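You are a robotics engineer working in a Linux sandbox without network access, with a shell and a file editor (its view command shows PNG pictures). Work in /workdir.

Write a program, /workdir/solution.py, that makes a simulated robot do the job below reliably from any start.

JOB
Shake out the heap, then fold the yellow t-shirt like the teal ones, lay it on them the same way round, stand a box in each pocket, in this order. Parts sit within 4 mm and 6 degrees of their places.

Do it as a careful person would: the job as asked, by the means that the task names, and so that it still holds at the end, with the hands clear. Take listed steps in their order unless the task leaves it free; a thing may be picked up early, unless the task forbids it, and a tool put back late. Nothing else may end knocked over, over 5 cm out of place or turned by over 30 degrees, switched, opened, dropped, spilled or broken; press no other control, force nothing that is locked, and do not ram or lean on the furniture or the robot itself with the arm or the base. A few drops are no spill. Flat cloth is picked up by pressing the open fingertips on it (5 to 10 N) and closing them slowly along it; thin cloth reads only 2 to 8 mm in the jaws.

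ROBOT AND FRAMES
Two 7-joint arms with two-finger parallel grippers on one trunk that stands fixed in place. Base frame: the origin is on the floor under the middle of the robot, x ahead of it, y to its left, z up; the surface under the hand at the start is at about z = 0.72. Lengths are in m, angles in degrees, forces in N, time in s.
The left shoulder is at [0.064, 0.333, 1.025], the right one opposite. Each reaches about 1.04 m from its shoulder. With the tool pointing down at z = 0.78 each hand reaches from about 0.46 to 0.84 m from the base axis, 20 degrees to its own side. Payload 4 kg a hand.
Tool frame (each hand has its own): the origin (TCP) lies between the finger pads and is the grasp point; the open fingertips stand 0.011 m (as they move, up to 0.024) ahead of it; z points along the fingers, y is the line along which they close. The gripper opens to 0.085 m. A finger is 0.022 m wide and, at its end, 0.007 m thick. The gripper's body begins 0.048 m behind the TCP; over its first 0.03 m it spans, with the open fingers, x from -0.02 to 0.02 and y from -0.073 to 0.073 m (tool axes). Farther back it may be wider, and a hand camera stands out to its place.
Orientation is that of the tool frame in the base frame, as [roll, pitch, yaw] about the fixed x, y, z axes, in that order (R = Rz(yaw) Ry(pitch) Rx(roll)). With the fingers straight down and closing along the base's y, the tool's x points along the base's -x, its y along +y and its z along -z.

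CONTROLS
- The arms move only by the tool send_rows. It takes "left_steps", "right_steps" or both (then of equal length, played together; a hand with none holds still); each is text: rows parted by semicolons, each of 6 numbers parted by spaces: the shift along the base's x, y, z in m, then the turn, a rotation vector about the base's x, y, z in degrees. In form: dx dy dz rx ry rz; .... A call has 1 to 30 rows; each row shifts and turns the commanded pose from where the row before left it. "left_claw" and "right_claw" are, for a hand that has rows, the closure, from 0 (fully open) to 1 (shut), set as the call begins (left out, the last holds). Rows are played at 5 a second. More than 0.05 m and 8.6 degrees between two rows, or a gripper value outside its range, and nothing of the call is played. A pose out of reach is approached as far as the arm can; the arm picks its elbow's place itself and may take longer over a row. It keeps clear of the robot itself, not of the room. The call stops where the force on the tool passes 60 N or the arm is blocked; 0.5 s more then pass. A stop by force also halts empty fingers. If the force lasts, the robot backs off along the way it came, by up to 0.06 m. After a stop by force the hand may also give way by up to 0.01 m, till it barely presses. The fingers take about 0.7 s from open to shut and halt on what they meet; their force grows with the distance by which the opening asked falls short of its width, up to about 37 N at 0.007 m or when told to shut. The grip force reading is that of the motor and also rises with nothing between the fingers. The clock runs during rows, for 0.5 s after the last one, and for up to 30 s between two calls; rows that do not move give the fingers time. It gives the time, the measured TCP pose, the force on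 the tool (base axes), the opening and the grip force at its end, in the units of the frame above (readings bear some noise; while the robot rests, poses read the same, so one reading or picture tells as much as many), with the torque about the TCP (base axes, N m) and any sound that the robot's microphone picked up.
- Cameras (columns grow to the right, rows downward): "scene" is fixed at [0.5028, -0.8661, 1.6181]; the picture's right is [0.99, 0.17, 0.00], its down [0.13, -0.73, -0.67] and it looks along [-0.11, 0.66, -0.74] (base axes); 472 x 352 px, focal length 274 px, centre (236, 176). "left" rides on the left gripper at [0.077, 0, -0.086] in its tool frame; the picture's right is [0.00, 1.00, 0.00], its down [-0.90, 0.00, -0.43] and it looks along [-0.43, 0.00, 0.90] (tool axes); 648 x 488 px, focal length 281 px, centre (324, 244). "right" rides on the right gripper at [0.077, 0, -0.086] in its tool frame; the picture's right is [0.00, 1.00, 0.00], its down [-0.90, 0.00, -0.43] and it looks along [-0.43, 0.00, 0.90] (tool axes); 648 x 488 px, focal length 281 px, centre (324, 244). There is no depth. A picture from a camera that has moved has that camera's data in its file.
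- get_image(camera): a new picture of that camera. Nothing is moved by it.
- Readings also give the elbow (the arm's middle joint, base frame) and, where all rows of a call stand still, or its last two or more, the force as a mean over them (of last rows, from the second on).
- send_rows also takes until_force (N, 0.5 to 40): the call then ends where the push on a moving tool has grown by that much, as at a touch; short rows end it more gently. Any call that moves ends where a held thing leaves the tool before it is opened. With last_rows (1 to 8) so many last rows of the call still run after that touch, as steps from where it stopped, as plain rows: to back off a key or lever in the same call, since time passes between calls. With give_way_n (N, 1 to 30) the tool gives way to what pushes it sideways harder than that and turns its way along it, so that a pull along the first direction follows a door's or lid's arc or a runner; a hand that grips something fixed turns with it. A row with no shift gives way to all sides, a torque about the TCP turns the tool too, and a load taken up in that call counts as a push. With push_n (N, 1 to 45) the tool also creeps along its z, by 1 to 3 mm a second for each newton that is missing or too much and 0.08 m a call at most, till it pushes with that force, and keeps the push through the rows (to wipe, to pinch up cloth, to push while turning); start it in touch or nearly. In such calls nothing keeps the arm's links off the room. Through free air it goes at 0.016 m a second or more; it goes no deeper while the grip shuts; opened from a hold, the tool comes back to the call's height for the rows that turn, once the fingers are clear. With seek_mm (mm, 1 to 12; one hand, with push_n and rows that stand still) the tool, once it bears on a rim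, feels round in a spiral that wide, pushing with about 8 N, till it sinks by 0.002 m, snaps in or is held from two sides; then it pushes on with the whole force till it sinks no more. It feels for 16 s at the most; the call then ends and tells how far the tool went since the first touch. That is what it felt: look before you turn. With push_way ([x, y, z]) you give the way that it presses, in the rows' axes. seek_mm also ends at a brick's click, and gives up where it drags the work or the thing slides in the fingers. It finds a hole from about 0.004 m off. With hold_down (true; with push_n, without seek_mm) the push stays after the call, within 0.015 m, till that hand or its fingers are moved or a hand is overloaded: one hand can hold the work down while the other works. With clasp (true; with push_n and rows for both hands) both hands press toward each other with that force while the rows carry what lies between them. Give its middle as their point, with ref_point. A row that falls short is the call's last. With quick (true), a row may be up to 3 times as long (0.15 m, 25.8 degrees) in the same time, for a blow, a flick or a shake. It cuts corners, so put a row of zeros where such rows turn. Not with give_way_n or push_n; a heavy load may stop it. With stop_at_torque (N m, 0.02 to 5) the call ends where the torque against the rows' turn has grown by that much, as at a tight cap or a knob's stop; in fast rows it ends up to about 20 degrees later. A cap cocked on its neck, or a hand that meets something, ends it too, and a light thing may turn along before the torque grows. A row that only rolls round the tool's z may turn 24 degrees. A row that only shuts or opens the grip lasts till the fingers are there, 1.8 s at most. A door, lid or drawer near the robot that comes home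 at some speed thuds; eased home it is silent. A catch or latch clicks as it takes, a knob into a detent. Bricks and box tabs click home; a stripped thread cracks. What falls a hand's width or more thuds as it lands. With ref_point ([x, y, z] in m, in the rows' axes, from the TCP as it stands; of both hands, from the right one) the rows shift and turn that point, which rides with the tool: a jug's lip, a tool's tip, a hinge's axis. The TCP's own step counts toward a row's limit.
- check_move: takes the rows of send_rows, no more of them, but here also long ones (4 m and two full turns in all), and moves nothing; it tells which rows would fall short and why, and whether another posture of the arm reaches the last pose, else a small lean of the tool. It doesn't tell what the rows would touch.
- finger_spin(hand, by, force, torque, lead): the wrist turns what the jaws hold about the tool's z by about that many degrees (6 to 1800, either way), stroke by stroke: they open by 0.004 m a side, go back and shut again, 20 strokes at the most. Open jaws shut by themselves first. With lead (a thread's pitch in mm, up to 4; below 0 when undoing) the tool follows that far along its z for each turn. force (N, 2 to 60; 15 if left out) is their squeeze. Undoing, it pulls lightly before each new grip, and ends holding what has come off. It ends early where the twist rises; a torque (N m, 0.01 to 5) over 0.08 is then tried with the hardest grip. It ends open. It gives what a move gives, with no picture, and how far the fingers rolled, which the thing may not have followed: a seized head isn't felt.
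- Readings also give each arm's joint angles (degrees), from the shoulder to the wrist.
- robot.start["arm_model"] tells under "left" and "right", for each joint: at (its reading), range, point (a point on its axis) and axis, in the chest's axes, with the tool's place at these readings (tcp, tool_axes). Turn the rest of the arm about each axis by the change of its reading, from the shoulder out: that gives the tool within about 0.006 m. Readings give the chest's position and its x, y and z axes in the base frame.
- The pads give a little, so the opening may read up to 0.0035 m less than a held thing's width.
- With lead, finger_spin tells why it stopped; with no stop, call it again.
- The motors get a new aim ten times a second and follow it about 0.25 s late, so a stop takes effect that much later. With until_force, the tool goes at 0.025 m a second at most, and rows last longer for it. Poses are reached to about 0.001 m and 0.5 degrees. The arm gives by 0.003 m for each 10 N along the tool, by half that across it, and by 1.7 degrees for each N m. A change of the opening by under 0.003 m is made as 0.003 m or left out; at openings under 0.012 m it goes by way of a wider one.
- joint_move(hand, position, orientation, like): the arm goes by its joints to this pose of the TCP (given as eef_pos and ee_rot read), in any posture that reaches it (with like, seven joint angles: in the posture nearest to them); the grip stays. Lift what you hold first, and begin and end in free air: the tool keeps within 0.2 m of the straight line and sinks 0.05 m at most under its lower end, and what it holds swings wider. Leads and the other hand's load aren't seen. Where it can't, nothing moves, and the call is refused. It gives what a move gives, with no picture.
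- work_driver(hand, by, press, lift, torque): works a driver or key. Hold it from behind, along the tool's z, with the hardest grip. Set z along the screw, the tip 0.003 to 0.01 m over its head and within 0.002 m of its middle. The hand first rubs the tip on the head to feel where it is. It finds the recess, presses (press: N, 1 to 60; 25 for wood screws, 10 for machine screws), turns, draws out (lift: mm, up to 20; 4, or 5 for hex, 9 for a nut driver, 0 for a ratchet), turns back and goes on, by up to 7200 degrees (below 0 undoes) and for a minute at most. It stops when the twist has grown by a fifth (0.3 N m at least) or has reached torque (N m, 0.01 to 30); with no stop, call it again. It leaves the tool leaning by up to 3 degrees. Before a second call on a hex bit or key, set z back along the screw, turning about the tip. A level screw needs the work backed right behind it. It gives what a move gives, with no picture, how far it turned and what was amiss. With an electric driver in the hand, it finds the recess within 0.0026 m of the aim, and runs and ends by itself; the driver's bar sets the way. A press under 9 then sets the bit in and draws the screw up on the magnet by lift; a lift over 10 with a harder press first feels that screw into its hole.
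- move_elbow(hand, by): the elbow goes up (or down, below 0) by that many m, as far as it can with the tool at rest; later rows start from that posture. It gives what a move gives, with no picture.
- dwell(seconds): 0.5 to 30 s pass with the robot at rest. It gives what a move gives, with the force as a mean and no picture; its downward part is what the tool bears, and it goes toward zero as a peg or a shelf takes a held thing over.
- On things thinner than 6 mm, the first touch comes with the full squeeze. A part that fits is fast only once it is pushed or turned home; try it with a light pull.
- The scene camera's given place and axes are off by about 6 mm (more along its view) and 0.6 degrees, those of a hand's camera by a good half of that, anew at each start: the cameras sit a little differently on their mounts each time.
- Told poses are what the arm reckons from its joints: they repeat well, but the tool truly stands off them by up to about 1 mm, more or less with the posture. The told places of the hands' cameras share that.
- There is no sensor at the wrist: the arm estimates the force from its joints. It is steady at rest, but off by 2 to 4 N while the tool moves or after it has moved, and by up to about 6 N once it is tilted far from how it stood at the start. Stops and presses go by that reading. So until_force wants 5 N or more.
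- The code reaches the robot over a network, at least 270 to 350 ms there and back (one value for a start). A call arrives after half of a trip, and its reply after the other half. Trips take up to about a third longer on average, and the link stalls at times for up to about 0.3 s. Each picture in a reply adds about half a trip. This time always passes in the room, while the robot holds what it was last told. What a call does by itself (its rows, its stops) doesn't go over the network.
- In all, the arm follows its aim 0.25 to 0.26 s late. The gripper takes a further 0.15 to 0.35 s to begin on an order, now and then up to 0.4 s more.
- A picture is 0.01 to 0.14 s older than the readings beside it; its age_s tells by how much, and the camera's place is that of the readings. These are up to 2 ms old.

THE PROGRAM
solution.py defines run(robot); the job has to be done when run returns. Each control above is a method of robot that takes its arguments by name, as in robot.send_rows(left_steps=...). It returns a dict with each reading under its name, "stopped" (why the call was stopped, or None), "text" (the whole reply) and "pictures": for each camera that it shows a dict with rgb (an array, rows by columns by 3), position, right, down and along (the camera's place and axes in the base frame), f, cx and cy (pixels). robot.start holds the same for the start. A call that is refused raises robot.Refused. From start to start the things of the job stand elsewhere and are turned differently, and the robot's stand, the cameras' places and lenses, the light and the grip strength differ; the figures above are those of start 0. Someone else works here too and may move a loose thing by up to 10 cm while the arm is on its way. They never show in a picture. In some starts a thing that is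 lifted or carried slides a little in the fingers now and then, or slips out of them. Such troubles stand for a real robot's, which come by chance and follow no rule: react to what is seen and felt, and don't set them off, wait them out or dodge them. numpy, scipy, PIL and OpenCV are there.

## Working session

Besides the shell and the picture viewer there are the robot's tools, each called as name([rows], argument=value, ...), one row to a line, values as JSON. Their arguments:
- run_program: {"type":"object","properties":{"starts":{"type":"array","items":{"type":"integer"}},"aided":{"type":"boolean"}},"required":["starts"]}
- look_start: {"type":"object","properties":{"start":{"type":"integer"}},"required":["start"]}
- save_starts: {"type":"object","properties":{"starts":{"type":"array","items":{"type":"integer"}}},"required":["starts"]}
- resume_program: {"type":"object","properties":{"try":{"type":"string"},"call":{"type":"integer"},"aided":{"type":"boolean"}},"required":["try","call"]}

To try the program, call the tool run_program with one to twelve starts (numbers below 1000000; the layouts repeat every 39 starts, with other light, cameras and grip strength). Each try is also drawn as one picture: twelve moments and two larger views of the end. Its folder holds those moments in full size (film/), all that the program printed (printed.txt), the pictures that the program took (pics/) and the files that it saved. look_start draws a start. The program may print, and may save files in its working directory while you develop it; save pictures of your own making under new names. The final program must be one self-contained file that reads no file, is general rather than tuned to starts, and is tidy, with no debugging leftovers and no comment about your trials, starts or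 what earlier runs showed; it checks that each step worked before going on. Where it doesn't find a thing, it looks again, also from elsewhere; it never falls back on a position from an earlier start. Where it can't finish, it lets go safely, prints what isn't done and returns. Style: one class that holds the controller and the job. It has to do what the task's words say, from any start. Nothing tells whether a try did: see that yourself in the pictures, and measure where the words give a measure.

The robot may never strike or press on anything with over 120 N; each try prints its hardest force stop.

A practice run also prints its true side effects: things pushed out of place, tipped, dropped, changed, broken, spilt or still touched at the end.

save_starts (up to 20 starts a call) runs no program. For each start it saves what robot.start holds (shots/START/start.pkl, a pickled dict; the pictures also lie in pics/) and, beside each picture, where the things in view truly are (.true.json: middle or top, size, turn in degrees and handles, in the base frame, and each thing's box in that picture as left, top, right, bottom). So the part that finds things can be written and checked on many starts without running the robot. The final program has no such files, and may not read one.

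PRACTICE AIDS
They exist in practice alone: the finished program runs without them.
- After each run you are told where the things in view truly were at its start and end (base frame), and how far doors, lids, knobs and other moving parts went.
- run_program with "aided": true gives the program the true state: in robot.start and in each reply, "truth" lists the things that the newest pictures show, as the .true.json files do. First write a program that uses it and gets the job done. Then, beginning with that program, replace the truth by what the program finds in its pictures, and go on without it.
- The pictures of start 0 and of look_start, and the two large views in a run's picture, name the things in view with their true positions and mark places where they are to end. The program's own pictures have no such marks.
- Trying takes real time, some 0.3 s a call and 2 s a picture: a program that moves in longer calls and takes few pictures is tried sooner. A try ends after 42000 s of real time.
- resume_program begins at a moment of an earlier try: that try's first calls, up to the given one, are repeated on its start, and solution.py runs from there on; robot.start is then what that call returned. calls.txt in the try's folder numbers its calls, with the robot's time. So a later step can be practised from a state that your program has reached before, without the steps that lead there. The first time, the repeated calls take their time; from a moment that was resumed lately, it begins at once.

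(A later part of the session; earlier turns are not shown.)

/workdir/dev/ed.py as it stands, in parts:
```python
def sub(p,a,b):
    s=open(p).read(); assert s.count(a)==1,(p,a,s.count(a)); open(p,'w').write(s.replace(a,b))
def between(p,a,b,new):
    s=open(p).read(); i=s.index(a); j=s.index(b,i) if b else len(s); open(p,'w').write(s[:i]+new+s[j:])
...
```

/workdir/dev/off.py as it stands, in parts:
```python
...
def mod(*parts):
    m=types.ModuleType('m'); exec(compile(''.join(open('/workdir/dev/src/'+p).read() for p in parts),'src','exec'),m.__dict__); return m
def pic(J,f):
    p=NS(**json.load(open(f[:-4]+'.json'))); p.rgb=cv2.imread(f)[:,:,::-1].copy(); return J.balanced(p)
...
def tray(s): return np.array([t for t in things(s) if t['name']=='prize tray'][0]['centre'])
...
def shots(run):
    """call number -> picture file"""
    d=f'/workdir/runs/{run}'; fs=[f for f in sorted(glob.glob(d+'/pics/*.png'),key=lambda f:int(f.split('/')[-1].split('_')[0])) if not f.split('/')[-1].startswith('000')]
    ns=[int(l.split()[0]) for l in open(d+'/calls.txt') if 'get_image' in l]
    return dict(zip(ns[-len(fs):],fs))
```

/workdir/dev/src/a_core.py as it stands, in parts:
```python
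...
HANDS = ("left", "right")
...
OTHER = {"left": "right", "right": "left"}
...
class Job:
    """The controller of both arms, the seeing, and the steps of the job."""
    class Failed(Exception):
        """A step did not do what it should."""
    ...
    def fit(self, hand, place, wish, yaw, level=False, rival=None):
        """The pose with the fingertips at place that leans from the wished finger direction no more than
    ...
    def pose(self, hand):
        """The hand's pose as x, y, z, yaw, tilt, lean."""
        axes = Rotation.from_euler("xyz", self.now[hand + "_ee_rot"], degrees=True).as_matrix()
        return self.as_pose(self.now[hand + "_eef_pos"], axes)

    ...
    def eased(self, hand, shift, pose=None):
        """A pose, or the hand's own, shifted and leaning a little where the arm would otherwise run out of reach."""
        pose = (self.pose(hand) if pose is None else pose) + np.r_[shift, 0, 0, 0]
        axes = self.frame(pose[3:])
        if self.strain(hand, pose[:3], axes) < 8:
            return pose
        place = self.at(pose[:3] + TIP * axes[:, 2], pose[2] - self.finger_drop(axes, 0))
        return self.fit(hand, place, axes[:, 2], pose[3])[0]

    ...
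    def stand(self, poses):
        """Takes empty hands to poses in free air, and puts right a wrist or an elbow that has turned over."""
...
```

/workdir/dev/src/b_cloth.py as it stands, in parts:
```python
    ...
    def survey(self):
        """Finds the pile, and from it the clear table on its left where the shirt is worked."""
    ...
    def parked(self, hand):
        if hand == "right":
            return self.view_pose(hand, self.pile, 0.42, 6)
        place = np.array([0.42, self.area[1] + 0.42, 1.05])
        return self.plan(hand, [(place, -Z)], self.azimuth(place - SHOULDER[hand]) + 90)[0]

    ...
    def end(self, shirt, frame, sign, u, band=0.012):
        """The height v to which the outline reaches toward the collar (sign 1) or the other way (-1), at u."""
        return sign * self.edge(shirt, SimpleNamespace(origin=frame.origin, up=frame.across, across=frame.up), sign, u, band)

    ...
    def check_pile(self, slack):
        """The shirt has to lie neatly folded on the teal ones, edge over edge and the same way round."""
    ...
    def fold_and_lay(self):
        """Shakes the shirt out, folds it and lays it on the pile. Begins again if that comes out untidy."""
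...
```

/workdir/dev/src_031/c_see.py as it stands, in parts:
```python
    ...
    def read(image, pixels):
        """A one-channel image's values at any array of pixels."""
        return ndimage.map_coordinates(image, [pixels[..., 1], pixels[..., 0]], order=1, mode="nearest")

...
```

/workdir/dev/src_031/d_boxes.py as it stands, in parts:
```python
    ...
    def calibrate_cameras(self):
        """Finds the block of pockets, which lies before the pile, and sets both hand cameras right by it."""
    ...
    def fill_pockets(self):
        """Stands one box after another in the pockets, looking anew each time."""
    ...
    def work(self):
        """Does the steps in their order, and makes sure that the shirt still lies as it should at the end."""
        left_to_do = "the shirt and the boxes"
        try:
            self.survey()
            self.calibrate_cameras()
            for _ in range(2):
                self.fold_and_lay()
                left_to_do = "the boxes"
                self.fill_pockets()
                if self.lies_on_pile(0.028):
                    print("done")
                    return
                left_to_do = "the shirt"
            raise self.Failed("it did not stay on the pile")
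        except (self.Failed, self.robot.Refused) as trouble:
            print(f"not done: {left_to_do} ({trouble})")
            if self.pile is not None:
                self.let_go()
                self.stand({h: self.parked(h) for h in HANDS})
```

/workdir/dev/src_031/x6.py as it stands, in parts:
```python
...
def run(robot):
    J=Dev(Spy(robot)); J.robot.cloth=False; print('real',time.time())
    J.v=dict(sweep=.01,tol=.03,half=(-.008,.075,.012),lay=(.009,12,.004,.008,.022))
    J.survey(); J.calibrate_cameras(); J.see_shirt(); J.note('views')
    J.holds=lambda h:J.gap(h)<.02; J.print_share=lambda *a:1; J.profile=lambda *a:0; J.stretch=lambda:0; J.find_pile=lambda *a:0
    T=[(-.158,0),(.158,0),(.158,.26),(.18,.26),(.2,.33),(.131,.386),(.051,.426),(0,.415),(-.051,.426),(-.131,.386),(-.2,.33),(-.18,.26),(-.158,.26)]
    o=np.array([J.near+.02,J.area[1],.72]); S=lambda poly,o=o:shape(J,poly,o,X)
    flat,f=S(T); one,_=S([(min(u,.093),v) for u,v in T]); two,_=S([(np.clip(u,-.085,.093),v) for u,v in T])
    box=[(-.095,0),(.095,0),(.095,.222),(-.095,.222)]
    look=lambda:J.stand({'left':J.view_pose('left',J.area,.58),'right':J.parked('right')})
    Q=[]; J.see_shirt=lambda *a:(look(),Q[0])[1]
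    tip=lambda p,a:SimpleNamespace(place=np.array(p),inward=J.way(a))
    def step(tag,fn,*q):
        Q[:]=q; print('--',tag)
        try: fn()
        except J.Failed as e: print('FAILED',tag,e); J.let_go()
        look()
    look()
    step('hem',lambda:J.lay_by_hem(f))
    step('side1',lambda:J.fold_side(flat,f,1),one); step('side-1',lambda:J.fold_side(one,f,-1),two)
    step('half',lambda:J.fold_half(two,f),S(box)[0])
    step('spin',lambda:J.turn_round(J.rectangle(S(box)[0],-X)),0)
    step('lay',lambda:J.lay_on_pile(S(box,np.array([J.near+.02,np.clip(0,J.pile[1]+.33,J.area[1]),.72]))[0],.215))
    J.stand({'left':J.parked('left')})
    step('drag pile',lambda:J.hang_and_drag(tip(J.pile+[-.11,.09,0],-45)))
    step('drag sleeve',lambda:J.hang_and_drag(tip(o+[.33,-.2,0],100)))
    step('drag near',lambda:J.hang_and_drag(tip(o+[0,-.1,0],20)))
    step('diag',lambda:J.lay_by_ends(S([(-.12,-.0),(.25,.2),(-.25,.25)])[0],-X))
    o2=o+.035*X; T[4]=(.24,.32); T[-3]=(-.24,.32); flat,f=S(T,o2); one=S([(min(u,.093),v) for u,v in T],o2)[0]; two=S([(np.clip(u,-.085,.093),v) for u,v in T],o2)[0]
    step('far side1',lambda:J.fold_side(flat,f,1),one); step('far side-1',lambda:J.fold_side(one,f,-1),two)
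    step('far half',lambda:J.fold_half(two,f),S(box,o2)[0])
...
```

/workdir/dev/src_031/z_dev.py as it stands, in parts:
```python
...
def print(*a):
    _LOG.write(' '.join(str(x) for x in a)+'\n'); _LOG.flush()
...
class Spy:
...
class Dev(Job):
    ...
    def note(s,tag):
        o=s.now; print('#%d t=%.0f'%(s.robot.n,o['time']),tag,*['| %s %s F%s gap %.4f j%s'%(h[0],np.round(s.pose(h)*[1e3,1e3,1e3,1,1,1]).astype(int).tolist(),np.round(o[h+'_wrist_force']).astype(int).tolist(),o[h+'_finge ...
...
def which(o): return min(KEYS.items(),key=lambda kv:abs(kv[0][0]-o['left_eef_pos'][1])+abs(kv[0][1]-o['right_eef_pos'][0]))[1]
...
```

```bash
cd /workdir/dev; cat > e12.py <<'E'
from ed import *
between(D,'''        """Does the steps in their order''','''        except (self.Failed, self.robot.Refused)''','''        """Does the steps in their order, and makes sure that the shirt still lies as it should at the end."""
        left_to_do = "the shirt and the boxes"
        try:
            self.survey()
            self.calibrate_cameras()
            self.fold_and_lay()
            left_to_do = "the boxes"
            self.fill_pockets()
            left_to_do = "the shirt, which did not stay as it was laid"
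            self.check_pile(slack=0.012)
            print("done")
''')
X6='/workdir/dev/src/x6.py'
sub(X6,"J.v=dict(sweep=.01,tol=.03,half=(-.008,.075,.012),lay=(.009,12,.004,.008,.022))","J.v=dict(half=(.008,.018,.045,.003,.012),lay=(.015,39,.008,.03)); J.find_badge=lambda *a:[0,-.075]")
sub(X6,",.72]))[0],.215))",",.72]))[0]))")
sub(X6,"box=[(-.095,0),(.095,0),(.095,.222),(-.095,.222)]","box=[(-.095,0),(.095,0),(.095,.215),(-.095,.215)]")
E
python3 e12.py; cat > src/x8.py <<'E'
H=[(.008,.018,.045,.003,0),(.008,.022,.03,.008,0),(.008,.018,.045,.003,.012),(.004,.022,.03,.008,.012)]
L=[(.013,30,.008,.025),(.013,30,.008,.045),(.015,39,.008,.03)]
ORDER=[5,7,9,12,13,16,26,31,11,2,21,27]
def run(robot):
    j=Dev(Spy(robot)); k=ORDER.index(which(robot.start)); print('real',time.time())
    j.v=dict(turns=10,rounds=2,half=H[k%4],lay=L[k%3]); print(j.v); check=j.check_pile
    def once(slack):
        j.check_pile=check; check(slack); raise j.Failed('forced redo')
    if k in (1,6,9): j.check_pile=once
    try:
        j.survey(); j.calibrate_cameras()
        try: j.fold_and_lay()
        except j.Failed as e: print('FAILED',e); j.stand({h:j.parked(h) for h in HANDS})
        print('real',time.time()); j.fill_pockets(); j.check_pile(.012); print('DONE')
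    except j.Failed as e: print('FAILED',e)
    j.note('end'); print('real',time.time())
E
time python3 t10.py 11,2,21,31,32,5 x6.py .15 2>&1 | cut -c1-220
```

```text
  #70 peek
11
   [ 0.61 -0.23]
   side1 fold_side/pinch row 5/7 clear 0.147 Lu Rf
   side1 fold_side/pinch row 1/2 clear 0.146 Lu Rf
   side1 fold_side/carry row 2/18 clear 0.141 Lu Rf
   side1 fold_side/release/jaws row 1/1 clear 0.143 Lf Rf
   side1 fold_side/release row 3/3 clear 0.136 Lf Rf
   side-1 fold_side/pinch row 5/7 clear 0.147 Lf Rf
   side-1 fold_side/pinch/jaws row 1/1 clear 0.148 Lf Rf
   side-1 fold_side/pinch row 1/2 clear 0.147 Lf Rf
   side-1 fold_side/carry row 9/10 clear 0.147 Lh Rf
   far side1 fold_side/pinch row 5/7 clear 0.139 Lu Rf
   far side1 fold_side/pinch/jaws row 1/1 clear 0.144 Lu Rf
   far side1 fold_side/pinch row 1/2 clear 0.138 Lu Rf
   far side1 fold_side/carry row 2/20 clear 0.130 Lu Rf
   far side1 fold_side/release/jaws row 1/1 clear 0.144 Lf Rf
   far side1 fold_side/release row 1/3 clear 0.138 Lf Rf
   far side-1 fold_side/carry row 13/13 clear 0.145 Lh Rh
   far side-1 fold_side/release/jaws row 1/1 clear 0.145 Lh Rh
   far side-1 fold_side/release row 1/3 clear 0.136 Lh Rh
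   j2 10 [('hem', 'shake', 'l', -7), ('hem', 'carry', 'l', -5), ('hem', 'carry', 'l', -2), ('diag', 'carry', 'l', -2)]
  #70 peek
2
   [ 0.46 -0.08]
   side1 fold_side/pinch row 5/7 clear 0.139 Lu Rf
   side1 fold_side/pinch/jaws row 1/1 clear 0.143 Lu Rf
   side1 fold_side/pinch row 1/2 clear 0.139 Lu Rf
   side1 fold_side/carry row 2/29 clear 0.134 Lu Rf
   far side1 fold_side/pinch row 5/7 clear 0.146 Lu Rf
   far side1 fold_side/pinch row 1/2 clear 0.145 Lu Rf
   far side1 fold_side/carry row 1/27 clear 0.143 Lu Rf
   far side1 fold_side/release/jaws row 1/1 clear 0.146 Lu Rf
   far side1 fold_side/release row 3/7 clear 0.101 Lu Rf
   far side-1 fold_side/pinch row 7/7 clear 0.150 Lf Rf
   far side-1 fold_side/pinch/jaws row 1/1 clear 0.150 Lf Rf
   far side-1 fold_side/pinch row 1/2 clear 0.150 Lf Rf
   far side-1 fold_side/carry row 2/10 clear 0.145 Lf Rf
   j2 25 [('hem', 'carry', 'l', -18), ('hem', 'shake', 'l', -18), ('hem', 'carry', 'l', -14), ('diag', 'carry', 'l', -8)]
  #71 peek
21
   [ 0.46 -0.58]
   side-1 fold_side/pinch row 5/7 clear 0.141 Lf Ru
   side-1 fold_side/pinch/jaws row 1/1 clear 0.145 Lf Ru
   side-1 fold_side/pinch row 1/2 clear 0.141 Lf Ru
   side-1 fold_side/carry row 1/16 clear 0.147 Lf Ru
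   half fold_half/carry row 2/16 clear 0.149 Lh Rh
   half fold_half/release row 2/7 clear 0.143 Lh Rh
   far side1 fold_side/carry row 11/11 clear 0.147 Lf Rf
   far side1 fold_side/release/jaws row 1/1 clear 0.147 Lf Rf
   far side1 fold_side/release row 1/3 clear 0.146 Lf Rf
   far side-1 fold_side/pinch row 5/7 clear 0.148 Lf Ru
   far side-1 fold_side/pinch row 1/2 clear 0.147 Lf Ru
   far side-1 fold_side/carry row 26/26 clear 0.146 Lf Rf
   far side-1 fold_side/release/jaws row 1/1 clear 0.146 Lf Rf
   far side-1 fold_side/release row 2/3 clear 0.148 Lf Rf
   j2 34 [('hem', 'carry', 'r', -24), ('hem', 'shake', 'r', -24), ('hem', 'carry', 'r', -19), ('diag', 'shake', 'r', -18)]
  #70 peek
31
   [ 0.41 -0.38]
   side-1 fold_side/carry row 19/19 clear 0.145 Lf Rf
   side-1 fold_side/release/jaws row 1/1 clear 0.145 Lf Rf
   side-1 fold_side/release row 1/3 clear 0.128 Lf Rf
   half fold_half/carry row 1/15 clear 0.149 Lh Rh
   lay lay_on_pile/carry row 2/4 clear 0.146 Lh Rh
   far side1 fold_side/carry row 13/13 clear 0.144 Lf Rf
   far side1 fold_side/release/jaws row 1/1 clear 0.144 Lf Rf
   far side-1 fold_side/carry row 25/25 clear 0.142 Lf Rf
   far side-1 fold_side/release/jaws row 1/1 clear 0.142 Lf Rf
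   far side-1 fold_side/release row 1/3 clear 0.149 Lf Rf
   far half fold_half/carry row 1/15 clear 0.149 Lh Rh
   j2 31 [('hem', 'carry', 'l', -26), ('hem', 'shake', 'l', -26), ('diag', 'shake', 'l', -25), ('diag', 'carry', 'l', -23)]
  #70 peek
32
   [ 0.56 -0.18]
   side1 fold_side/pinch row 5/7 clear 0.138 Lu Rf
   side1 fold_side/pinch/jaws row 1/1 clear 0.142 Lu Rf
   side1 fold_side/pinch row 1/2 clear 0.137 Lu Rf
   side1 fold_side/carry row 2/19 clear 0.133 Lu Rf
   side1 fold_side/release/jaws row 1/1 clear 0.145 Lf Rf
   side1 fold_side/release row 3/3 clear 0.141 Lf Rf
   far side1 fold_side/pinch row 5/7 clear 0.144 Lu Rf
   far side1 fold_side/pinch/jaws row 1/1 clear 0.149 Lu Rf
   far side1 fold_side/pinch row 1/2 clear 0.143 Lu Rf
   far side1 fold_side/carry row 1/20 clear 0.139 Lu Rf
   far side1 fold_side/release/jaws row 1/1 clear 0.143 Lf Rf
   far side1 fold_side/release row 1/3 clear 0.137 Lf Rf
   far side-1 fold_side/carry row 10/12 clear 0.147 Lh Rh
   far side-1 fold_side/release/jaws row 1/1 clear 0.150 Lh Rh
   j2 10 [('hem', 'shake', 'l', -15), ('hem', 'carry', 'l', -14), ('hem', 'carry', 'l', -10), ('diag', 'carry', 'l', -7)]
  #70 peek
5
   [ 0.56 -0.28]
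   side1 fold_side/pinch row 5/7 clear 0.142 Lu Rf
   side1 fold_side/pinch/jaws row 1/1 clear 0.145 Lu Rf
   side1 fold_side/pinch row 1/2 clear 0.141 Lu Rf
   side1 fold_side/carry row 8/8 clear 0.145 Lf Rf
   side1 fold_side/release/jaws row 1/1 clear 0.145 Lf Rf
   side1 fold_side/release row 1/3 clear 0.139 Lf Rf
   far side1 fold_side/pinch row 5/7 clear 0.142 Lu Rf
   far side1 fold_side/pinch/jaws row 1/1 clear 0.147 Lu Rf
   far side1 fold_side/pinch row 1/2 clear 0.141 Lu Rf
   far side1 fold_side/carry row 2/18 clear 0.132 Lu Rf
   far side1 fold_side/release/jaws row 1/1 clear 0.144 Lf Rf
   far side1 fold_side/release row 1/3 clear 0.139 Lf Rf
   far side-1 fold_side/carry row 9/11 clear 0.147 Lf Rf
   far side-1 fold_side/release row 3/3 clear 0.144 Lh Rh
   j2 12 [('hem', 'shake', 'l', -15), ('hem', 'carry', 'l', -14), ('hem', 'carry', 'l', -10), ('diag', 'carry', 'l', -9)]
real	1m58.660s
user	1m57.939s
sys	0m0.747s
```

```bash
cd /workdir/dev; cat t8.py | head -40; cat > q6.py <<'E'
from off import *
J=mod('a_core.py','b_cloth.py','c_see.py').Job(NS(start={})); J.note=lambda t:print('   ',t)
for r,ss in (('030','0 1 8 21'),('031','0 2 8 32')):
  for s in ss.split():
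    run=f'{r}_start{s}'; S=shots(run); t=tray(int(s)); L=open(f'../runs/{run}/log.txt').read().split('\n'); print(run)
    near=lambda k,c='':S[min((q for q in S if c in S[q]),key=lambda q:abs(q-k))]
    k=[int(l.split()[0][1:]) for l in L if 'on pile' in l][0]; p=pic(J,near(k,'right'))
    J.pile=np.array([t[0]+.055,t[1]+.002,.766]); J.collar=np.array([1.,0,0]); J.stand=J.parked=J.show=lambda *a:0; J.picture=lambda c:p
    try: J.check_pile(.005)
    except J.Failed as e: print('    FAILED',e)
E
python3 q6.py
```

```text
from fake import *
import json,time
m=mod('a_core.py','b_cloth.py','c_see.py','d_boxes.py')
X,Y,Z=np.eye(3)
for s in map(int,sys.argv[1].split(',')):
    r=Fake(s); J=m.Job(r); r.J=J; t=tray(s); J.note=lambda *a:0; J.picture=lambda c:0
    J.collar=X; J.pile=np.array([t[0]+.057,t[1],m.PILE_TOP]); J.block=J.first_block=np.r_[J.pile[0]-.22,J.pile[1],m.POCKET_RIM,-90]
    J.near=.31; J.area=np.array([.53,.2,.72])
    J.swing_to('right',J.view_pose('right',J.pile,.4)); J.stand=lambda ps:J.move({h:[p] for h,p in ps.items()})
    T=[q for q in things(s) if q['name']=='wafer cube box']
    seated=np.zeros(5,bool)
    for k,q in enumerate(T):
        ground=J.ground(seated)
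        cov=np.zeros(ground.shape[:2],bool)
        for o in T[k:]: cov|=np.linalg.norm((ground-o['centre'])[...,:2],axis=-1)<.024
        box=NS(centre=np.array(q['centre']),axes=J.upright(q['yaw']),share=1)
        h=J.height_map(box,cov,ground); t0=time.time()
        cost,grasp,goal=J.plan_box(box,h,seated)
        pose=J.as_pose(*J.tool_for(box,grasp)); J.move({'right':[J.raised(pose,.025)]})
        R=J.route(goal,grasp,h)
        print(s,k,'cost',round(cost),goal.pocket,'t %.1f'%(time.time()-t0),np.round(pose*[1e3,1e3,1e3,1,1,1]).astype(int),'z',np.round(R[:,2]*1e3).astype(int),'x',np.round(R[::3,0]*1e3).astype(int),'strain',J.strain('right',R[:,:3],J.frame(R[:,3:])).max().round())
        if goal.pocket is not None: seated[goal.pocket]=True
030_start0
    on pile [-15.   3.  15.   2.]
    badge 0.72
    packet [ 0.506 -0.322  0.779] 0 L=0.210 W=0.201 filled=0.94 u=-0.005 d=0.051 room=-0.016
    FAILED the collar does not lie as it should
030_start1
    on pile [ 11. -19.  16.   4.]
    badge 0.77
    packet [ 0.63  -0.272  0.779] 0 L=0.214 W=0.204 filled=0.92 u=-0.004 d=0.036 room=0.005
030_start8
    on pile [-6. -1. 20. -6.]
    badge 0.63
    packet [ 0.513 -0.267  0.779] -4 L=0.216 W=0.188 filled=0.90 u=-0.008 d=0.044 room=-0.001
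030_start21
    on pile [-11.  32.  34.   4.]
    badge 0.80
    packet [ 0.497 -0.568  0.779] -10 L=0.239 W=0.208 filled=0.84 u=0.001 d=0.082 room=-0.022
    FAILED the folded shirt is not square and of the pile's size
031_start0
    on pile [-7.  3. 16.  8.]
    badge 0.67
    packet [ 0.509 -0.325  0.779] -2 L=0.216 W=0.205 filled=0.94 u=-0.003 d=0.032 room=0.018
031_start2
    on pile [-0.  1. -6. -6.]
    badge 0.31
    FAILED the shirt's front does not lie smooth on top
031_start8
    on pile [  3. -11.   6.  -4.]
    badge 0.68
    packet [ 0.523 -0.273  0.779] 3 L=0.205 W=0.189 filled=0.95 u=-0.002 d=0.032 room=0.007
031_start32
    on pile [-10.  -9.  16.   4.]
    badge 0.77
    packet [ 0.612 -0.171  0.779] -2 L=0.201 W=0.203 filled=0.94 u=-0.013 d=0.045 room=-0.013
    FAILED the collar does not lie as it should
```

```bash
cd /workdir/dev; python3 - <<'E'
from ed import *
sub(A,"return self.fit(hand, place, axes[:, 2], pose[3])[0]","return self.fit(hand, place, axes[:, 2], pose[3], rival=self.pose(OTHER[hand]))[0]")
E
python3 t10.py 2 x6.py .135 2>&1 | cut -c1-200; python3 t8.py 5,21 | cut -c1-200; ./mk.sh a_core.py b_cloth.py c_see.py d_boxes.py z_dev.py x8.py; cp -r src src_032
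```

```text
  #70 peek
2
   [ 0.46 -0.08]
   side1 fold_side/carry row 2/29 clear 0.134 Lu Rf
   j2 25 [('hem', 'carry', 'l', -18), ('hem', 'shake', 'l', -18), ('hem', 'carry', 'l', -14), ('diag', 'carry', 'l', -8)]
5 0 cost 2 0 t 0.3 [ 408 -510  783  155    0    0] z [793 793 819 819 819 819 819 819 819 819 819 819 819] x [408 437 447 431 397] strain 0.0
5 1 cost 9 1 t 0.3 [ 493 -485  783 -165    0    0] z [865 865 819 879 879 879 879 879 879 879 879 879 842] x [493 483 473 464 454] strain 0.0
5 2 cost 7 2 t 0.3 [ 558 -494  783 -170    0    0] z [793 793 819 879 879 879 879 879 879 819 819 819 819] x [558 518 477 437 397] strain 0.0
5 3 cost 11 3 t 0.3 [ 623 -485  783 -174    0    0] z [793 793 793 822 879 879 879 879 879 879 879 879 879] x [623 581 538 496 454] strain 0.0
5 4 cost 17 4 t 0.3 [ 723 -571  763  111    0   -6] z [793 793 793 793 793 793 793 823 879 879 879 822 822] x [723 641 559 477 396] strain 0.0
21 0 cost 2 0 t 0.3 [ 324 -775  783  178    0    0] z [865 865 865 819 819 819 819 819 819 819 819 819 819] x [324 343 347 330 297] strain 0.0
21 1 cost 7 1 t 0.3 [ 307 -880  763  -93    0    0] z [793 793 865 865 865 865 865 879 879 879 879 819 819] x [307 330 347 354 354] strain 0.0
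21 2 cost 8 2 t 0.3 [ 456 -804  783 -164    0    0] z [793 865 865 865 879 879 879 879 879 819 819 819 819] x [456 416 377 337 297] strain 0.0
21 3 cost 17 3 t 0.3 [ 522 -775  783  -92    0    0] z [793 793 819 819 879 879 879 879 879 879 879 879 879] x [522 480 438 396 354] strain 0.0
21 4 cost 20 4 t 0.3 [ 381 -782  783 -114    0    0] z [793 793 793 819 819 819 819 819 819 819 859 859 859] x [381 366 347 324 297] strain 0.0
```

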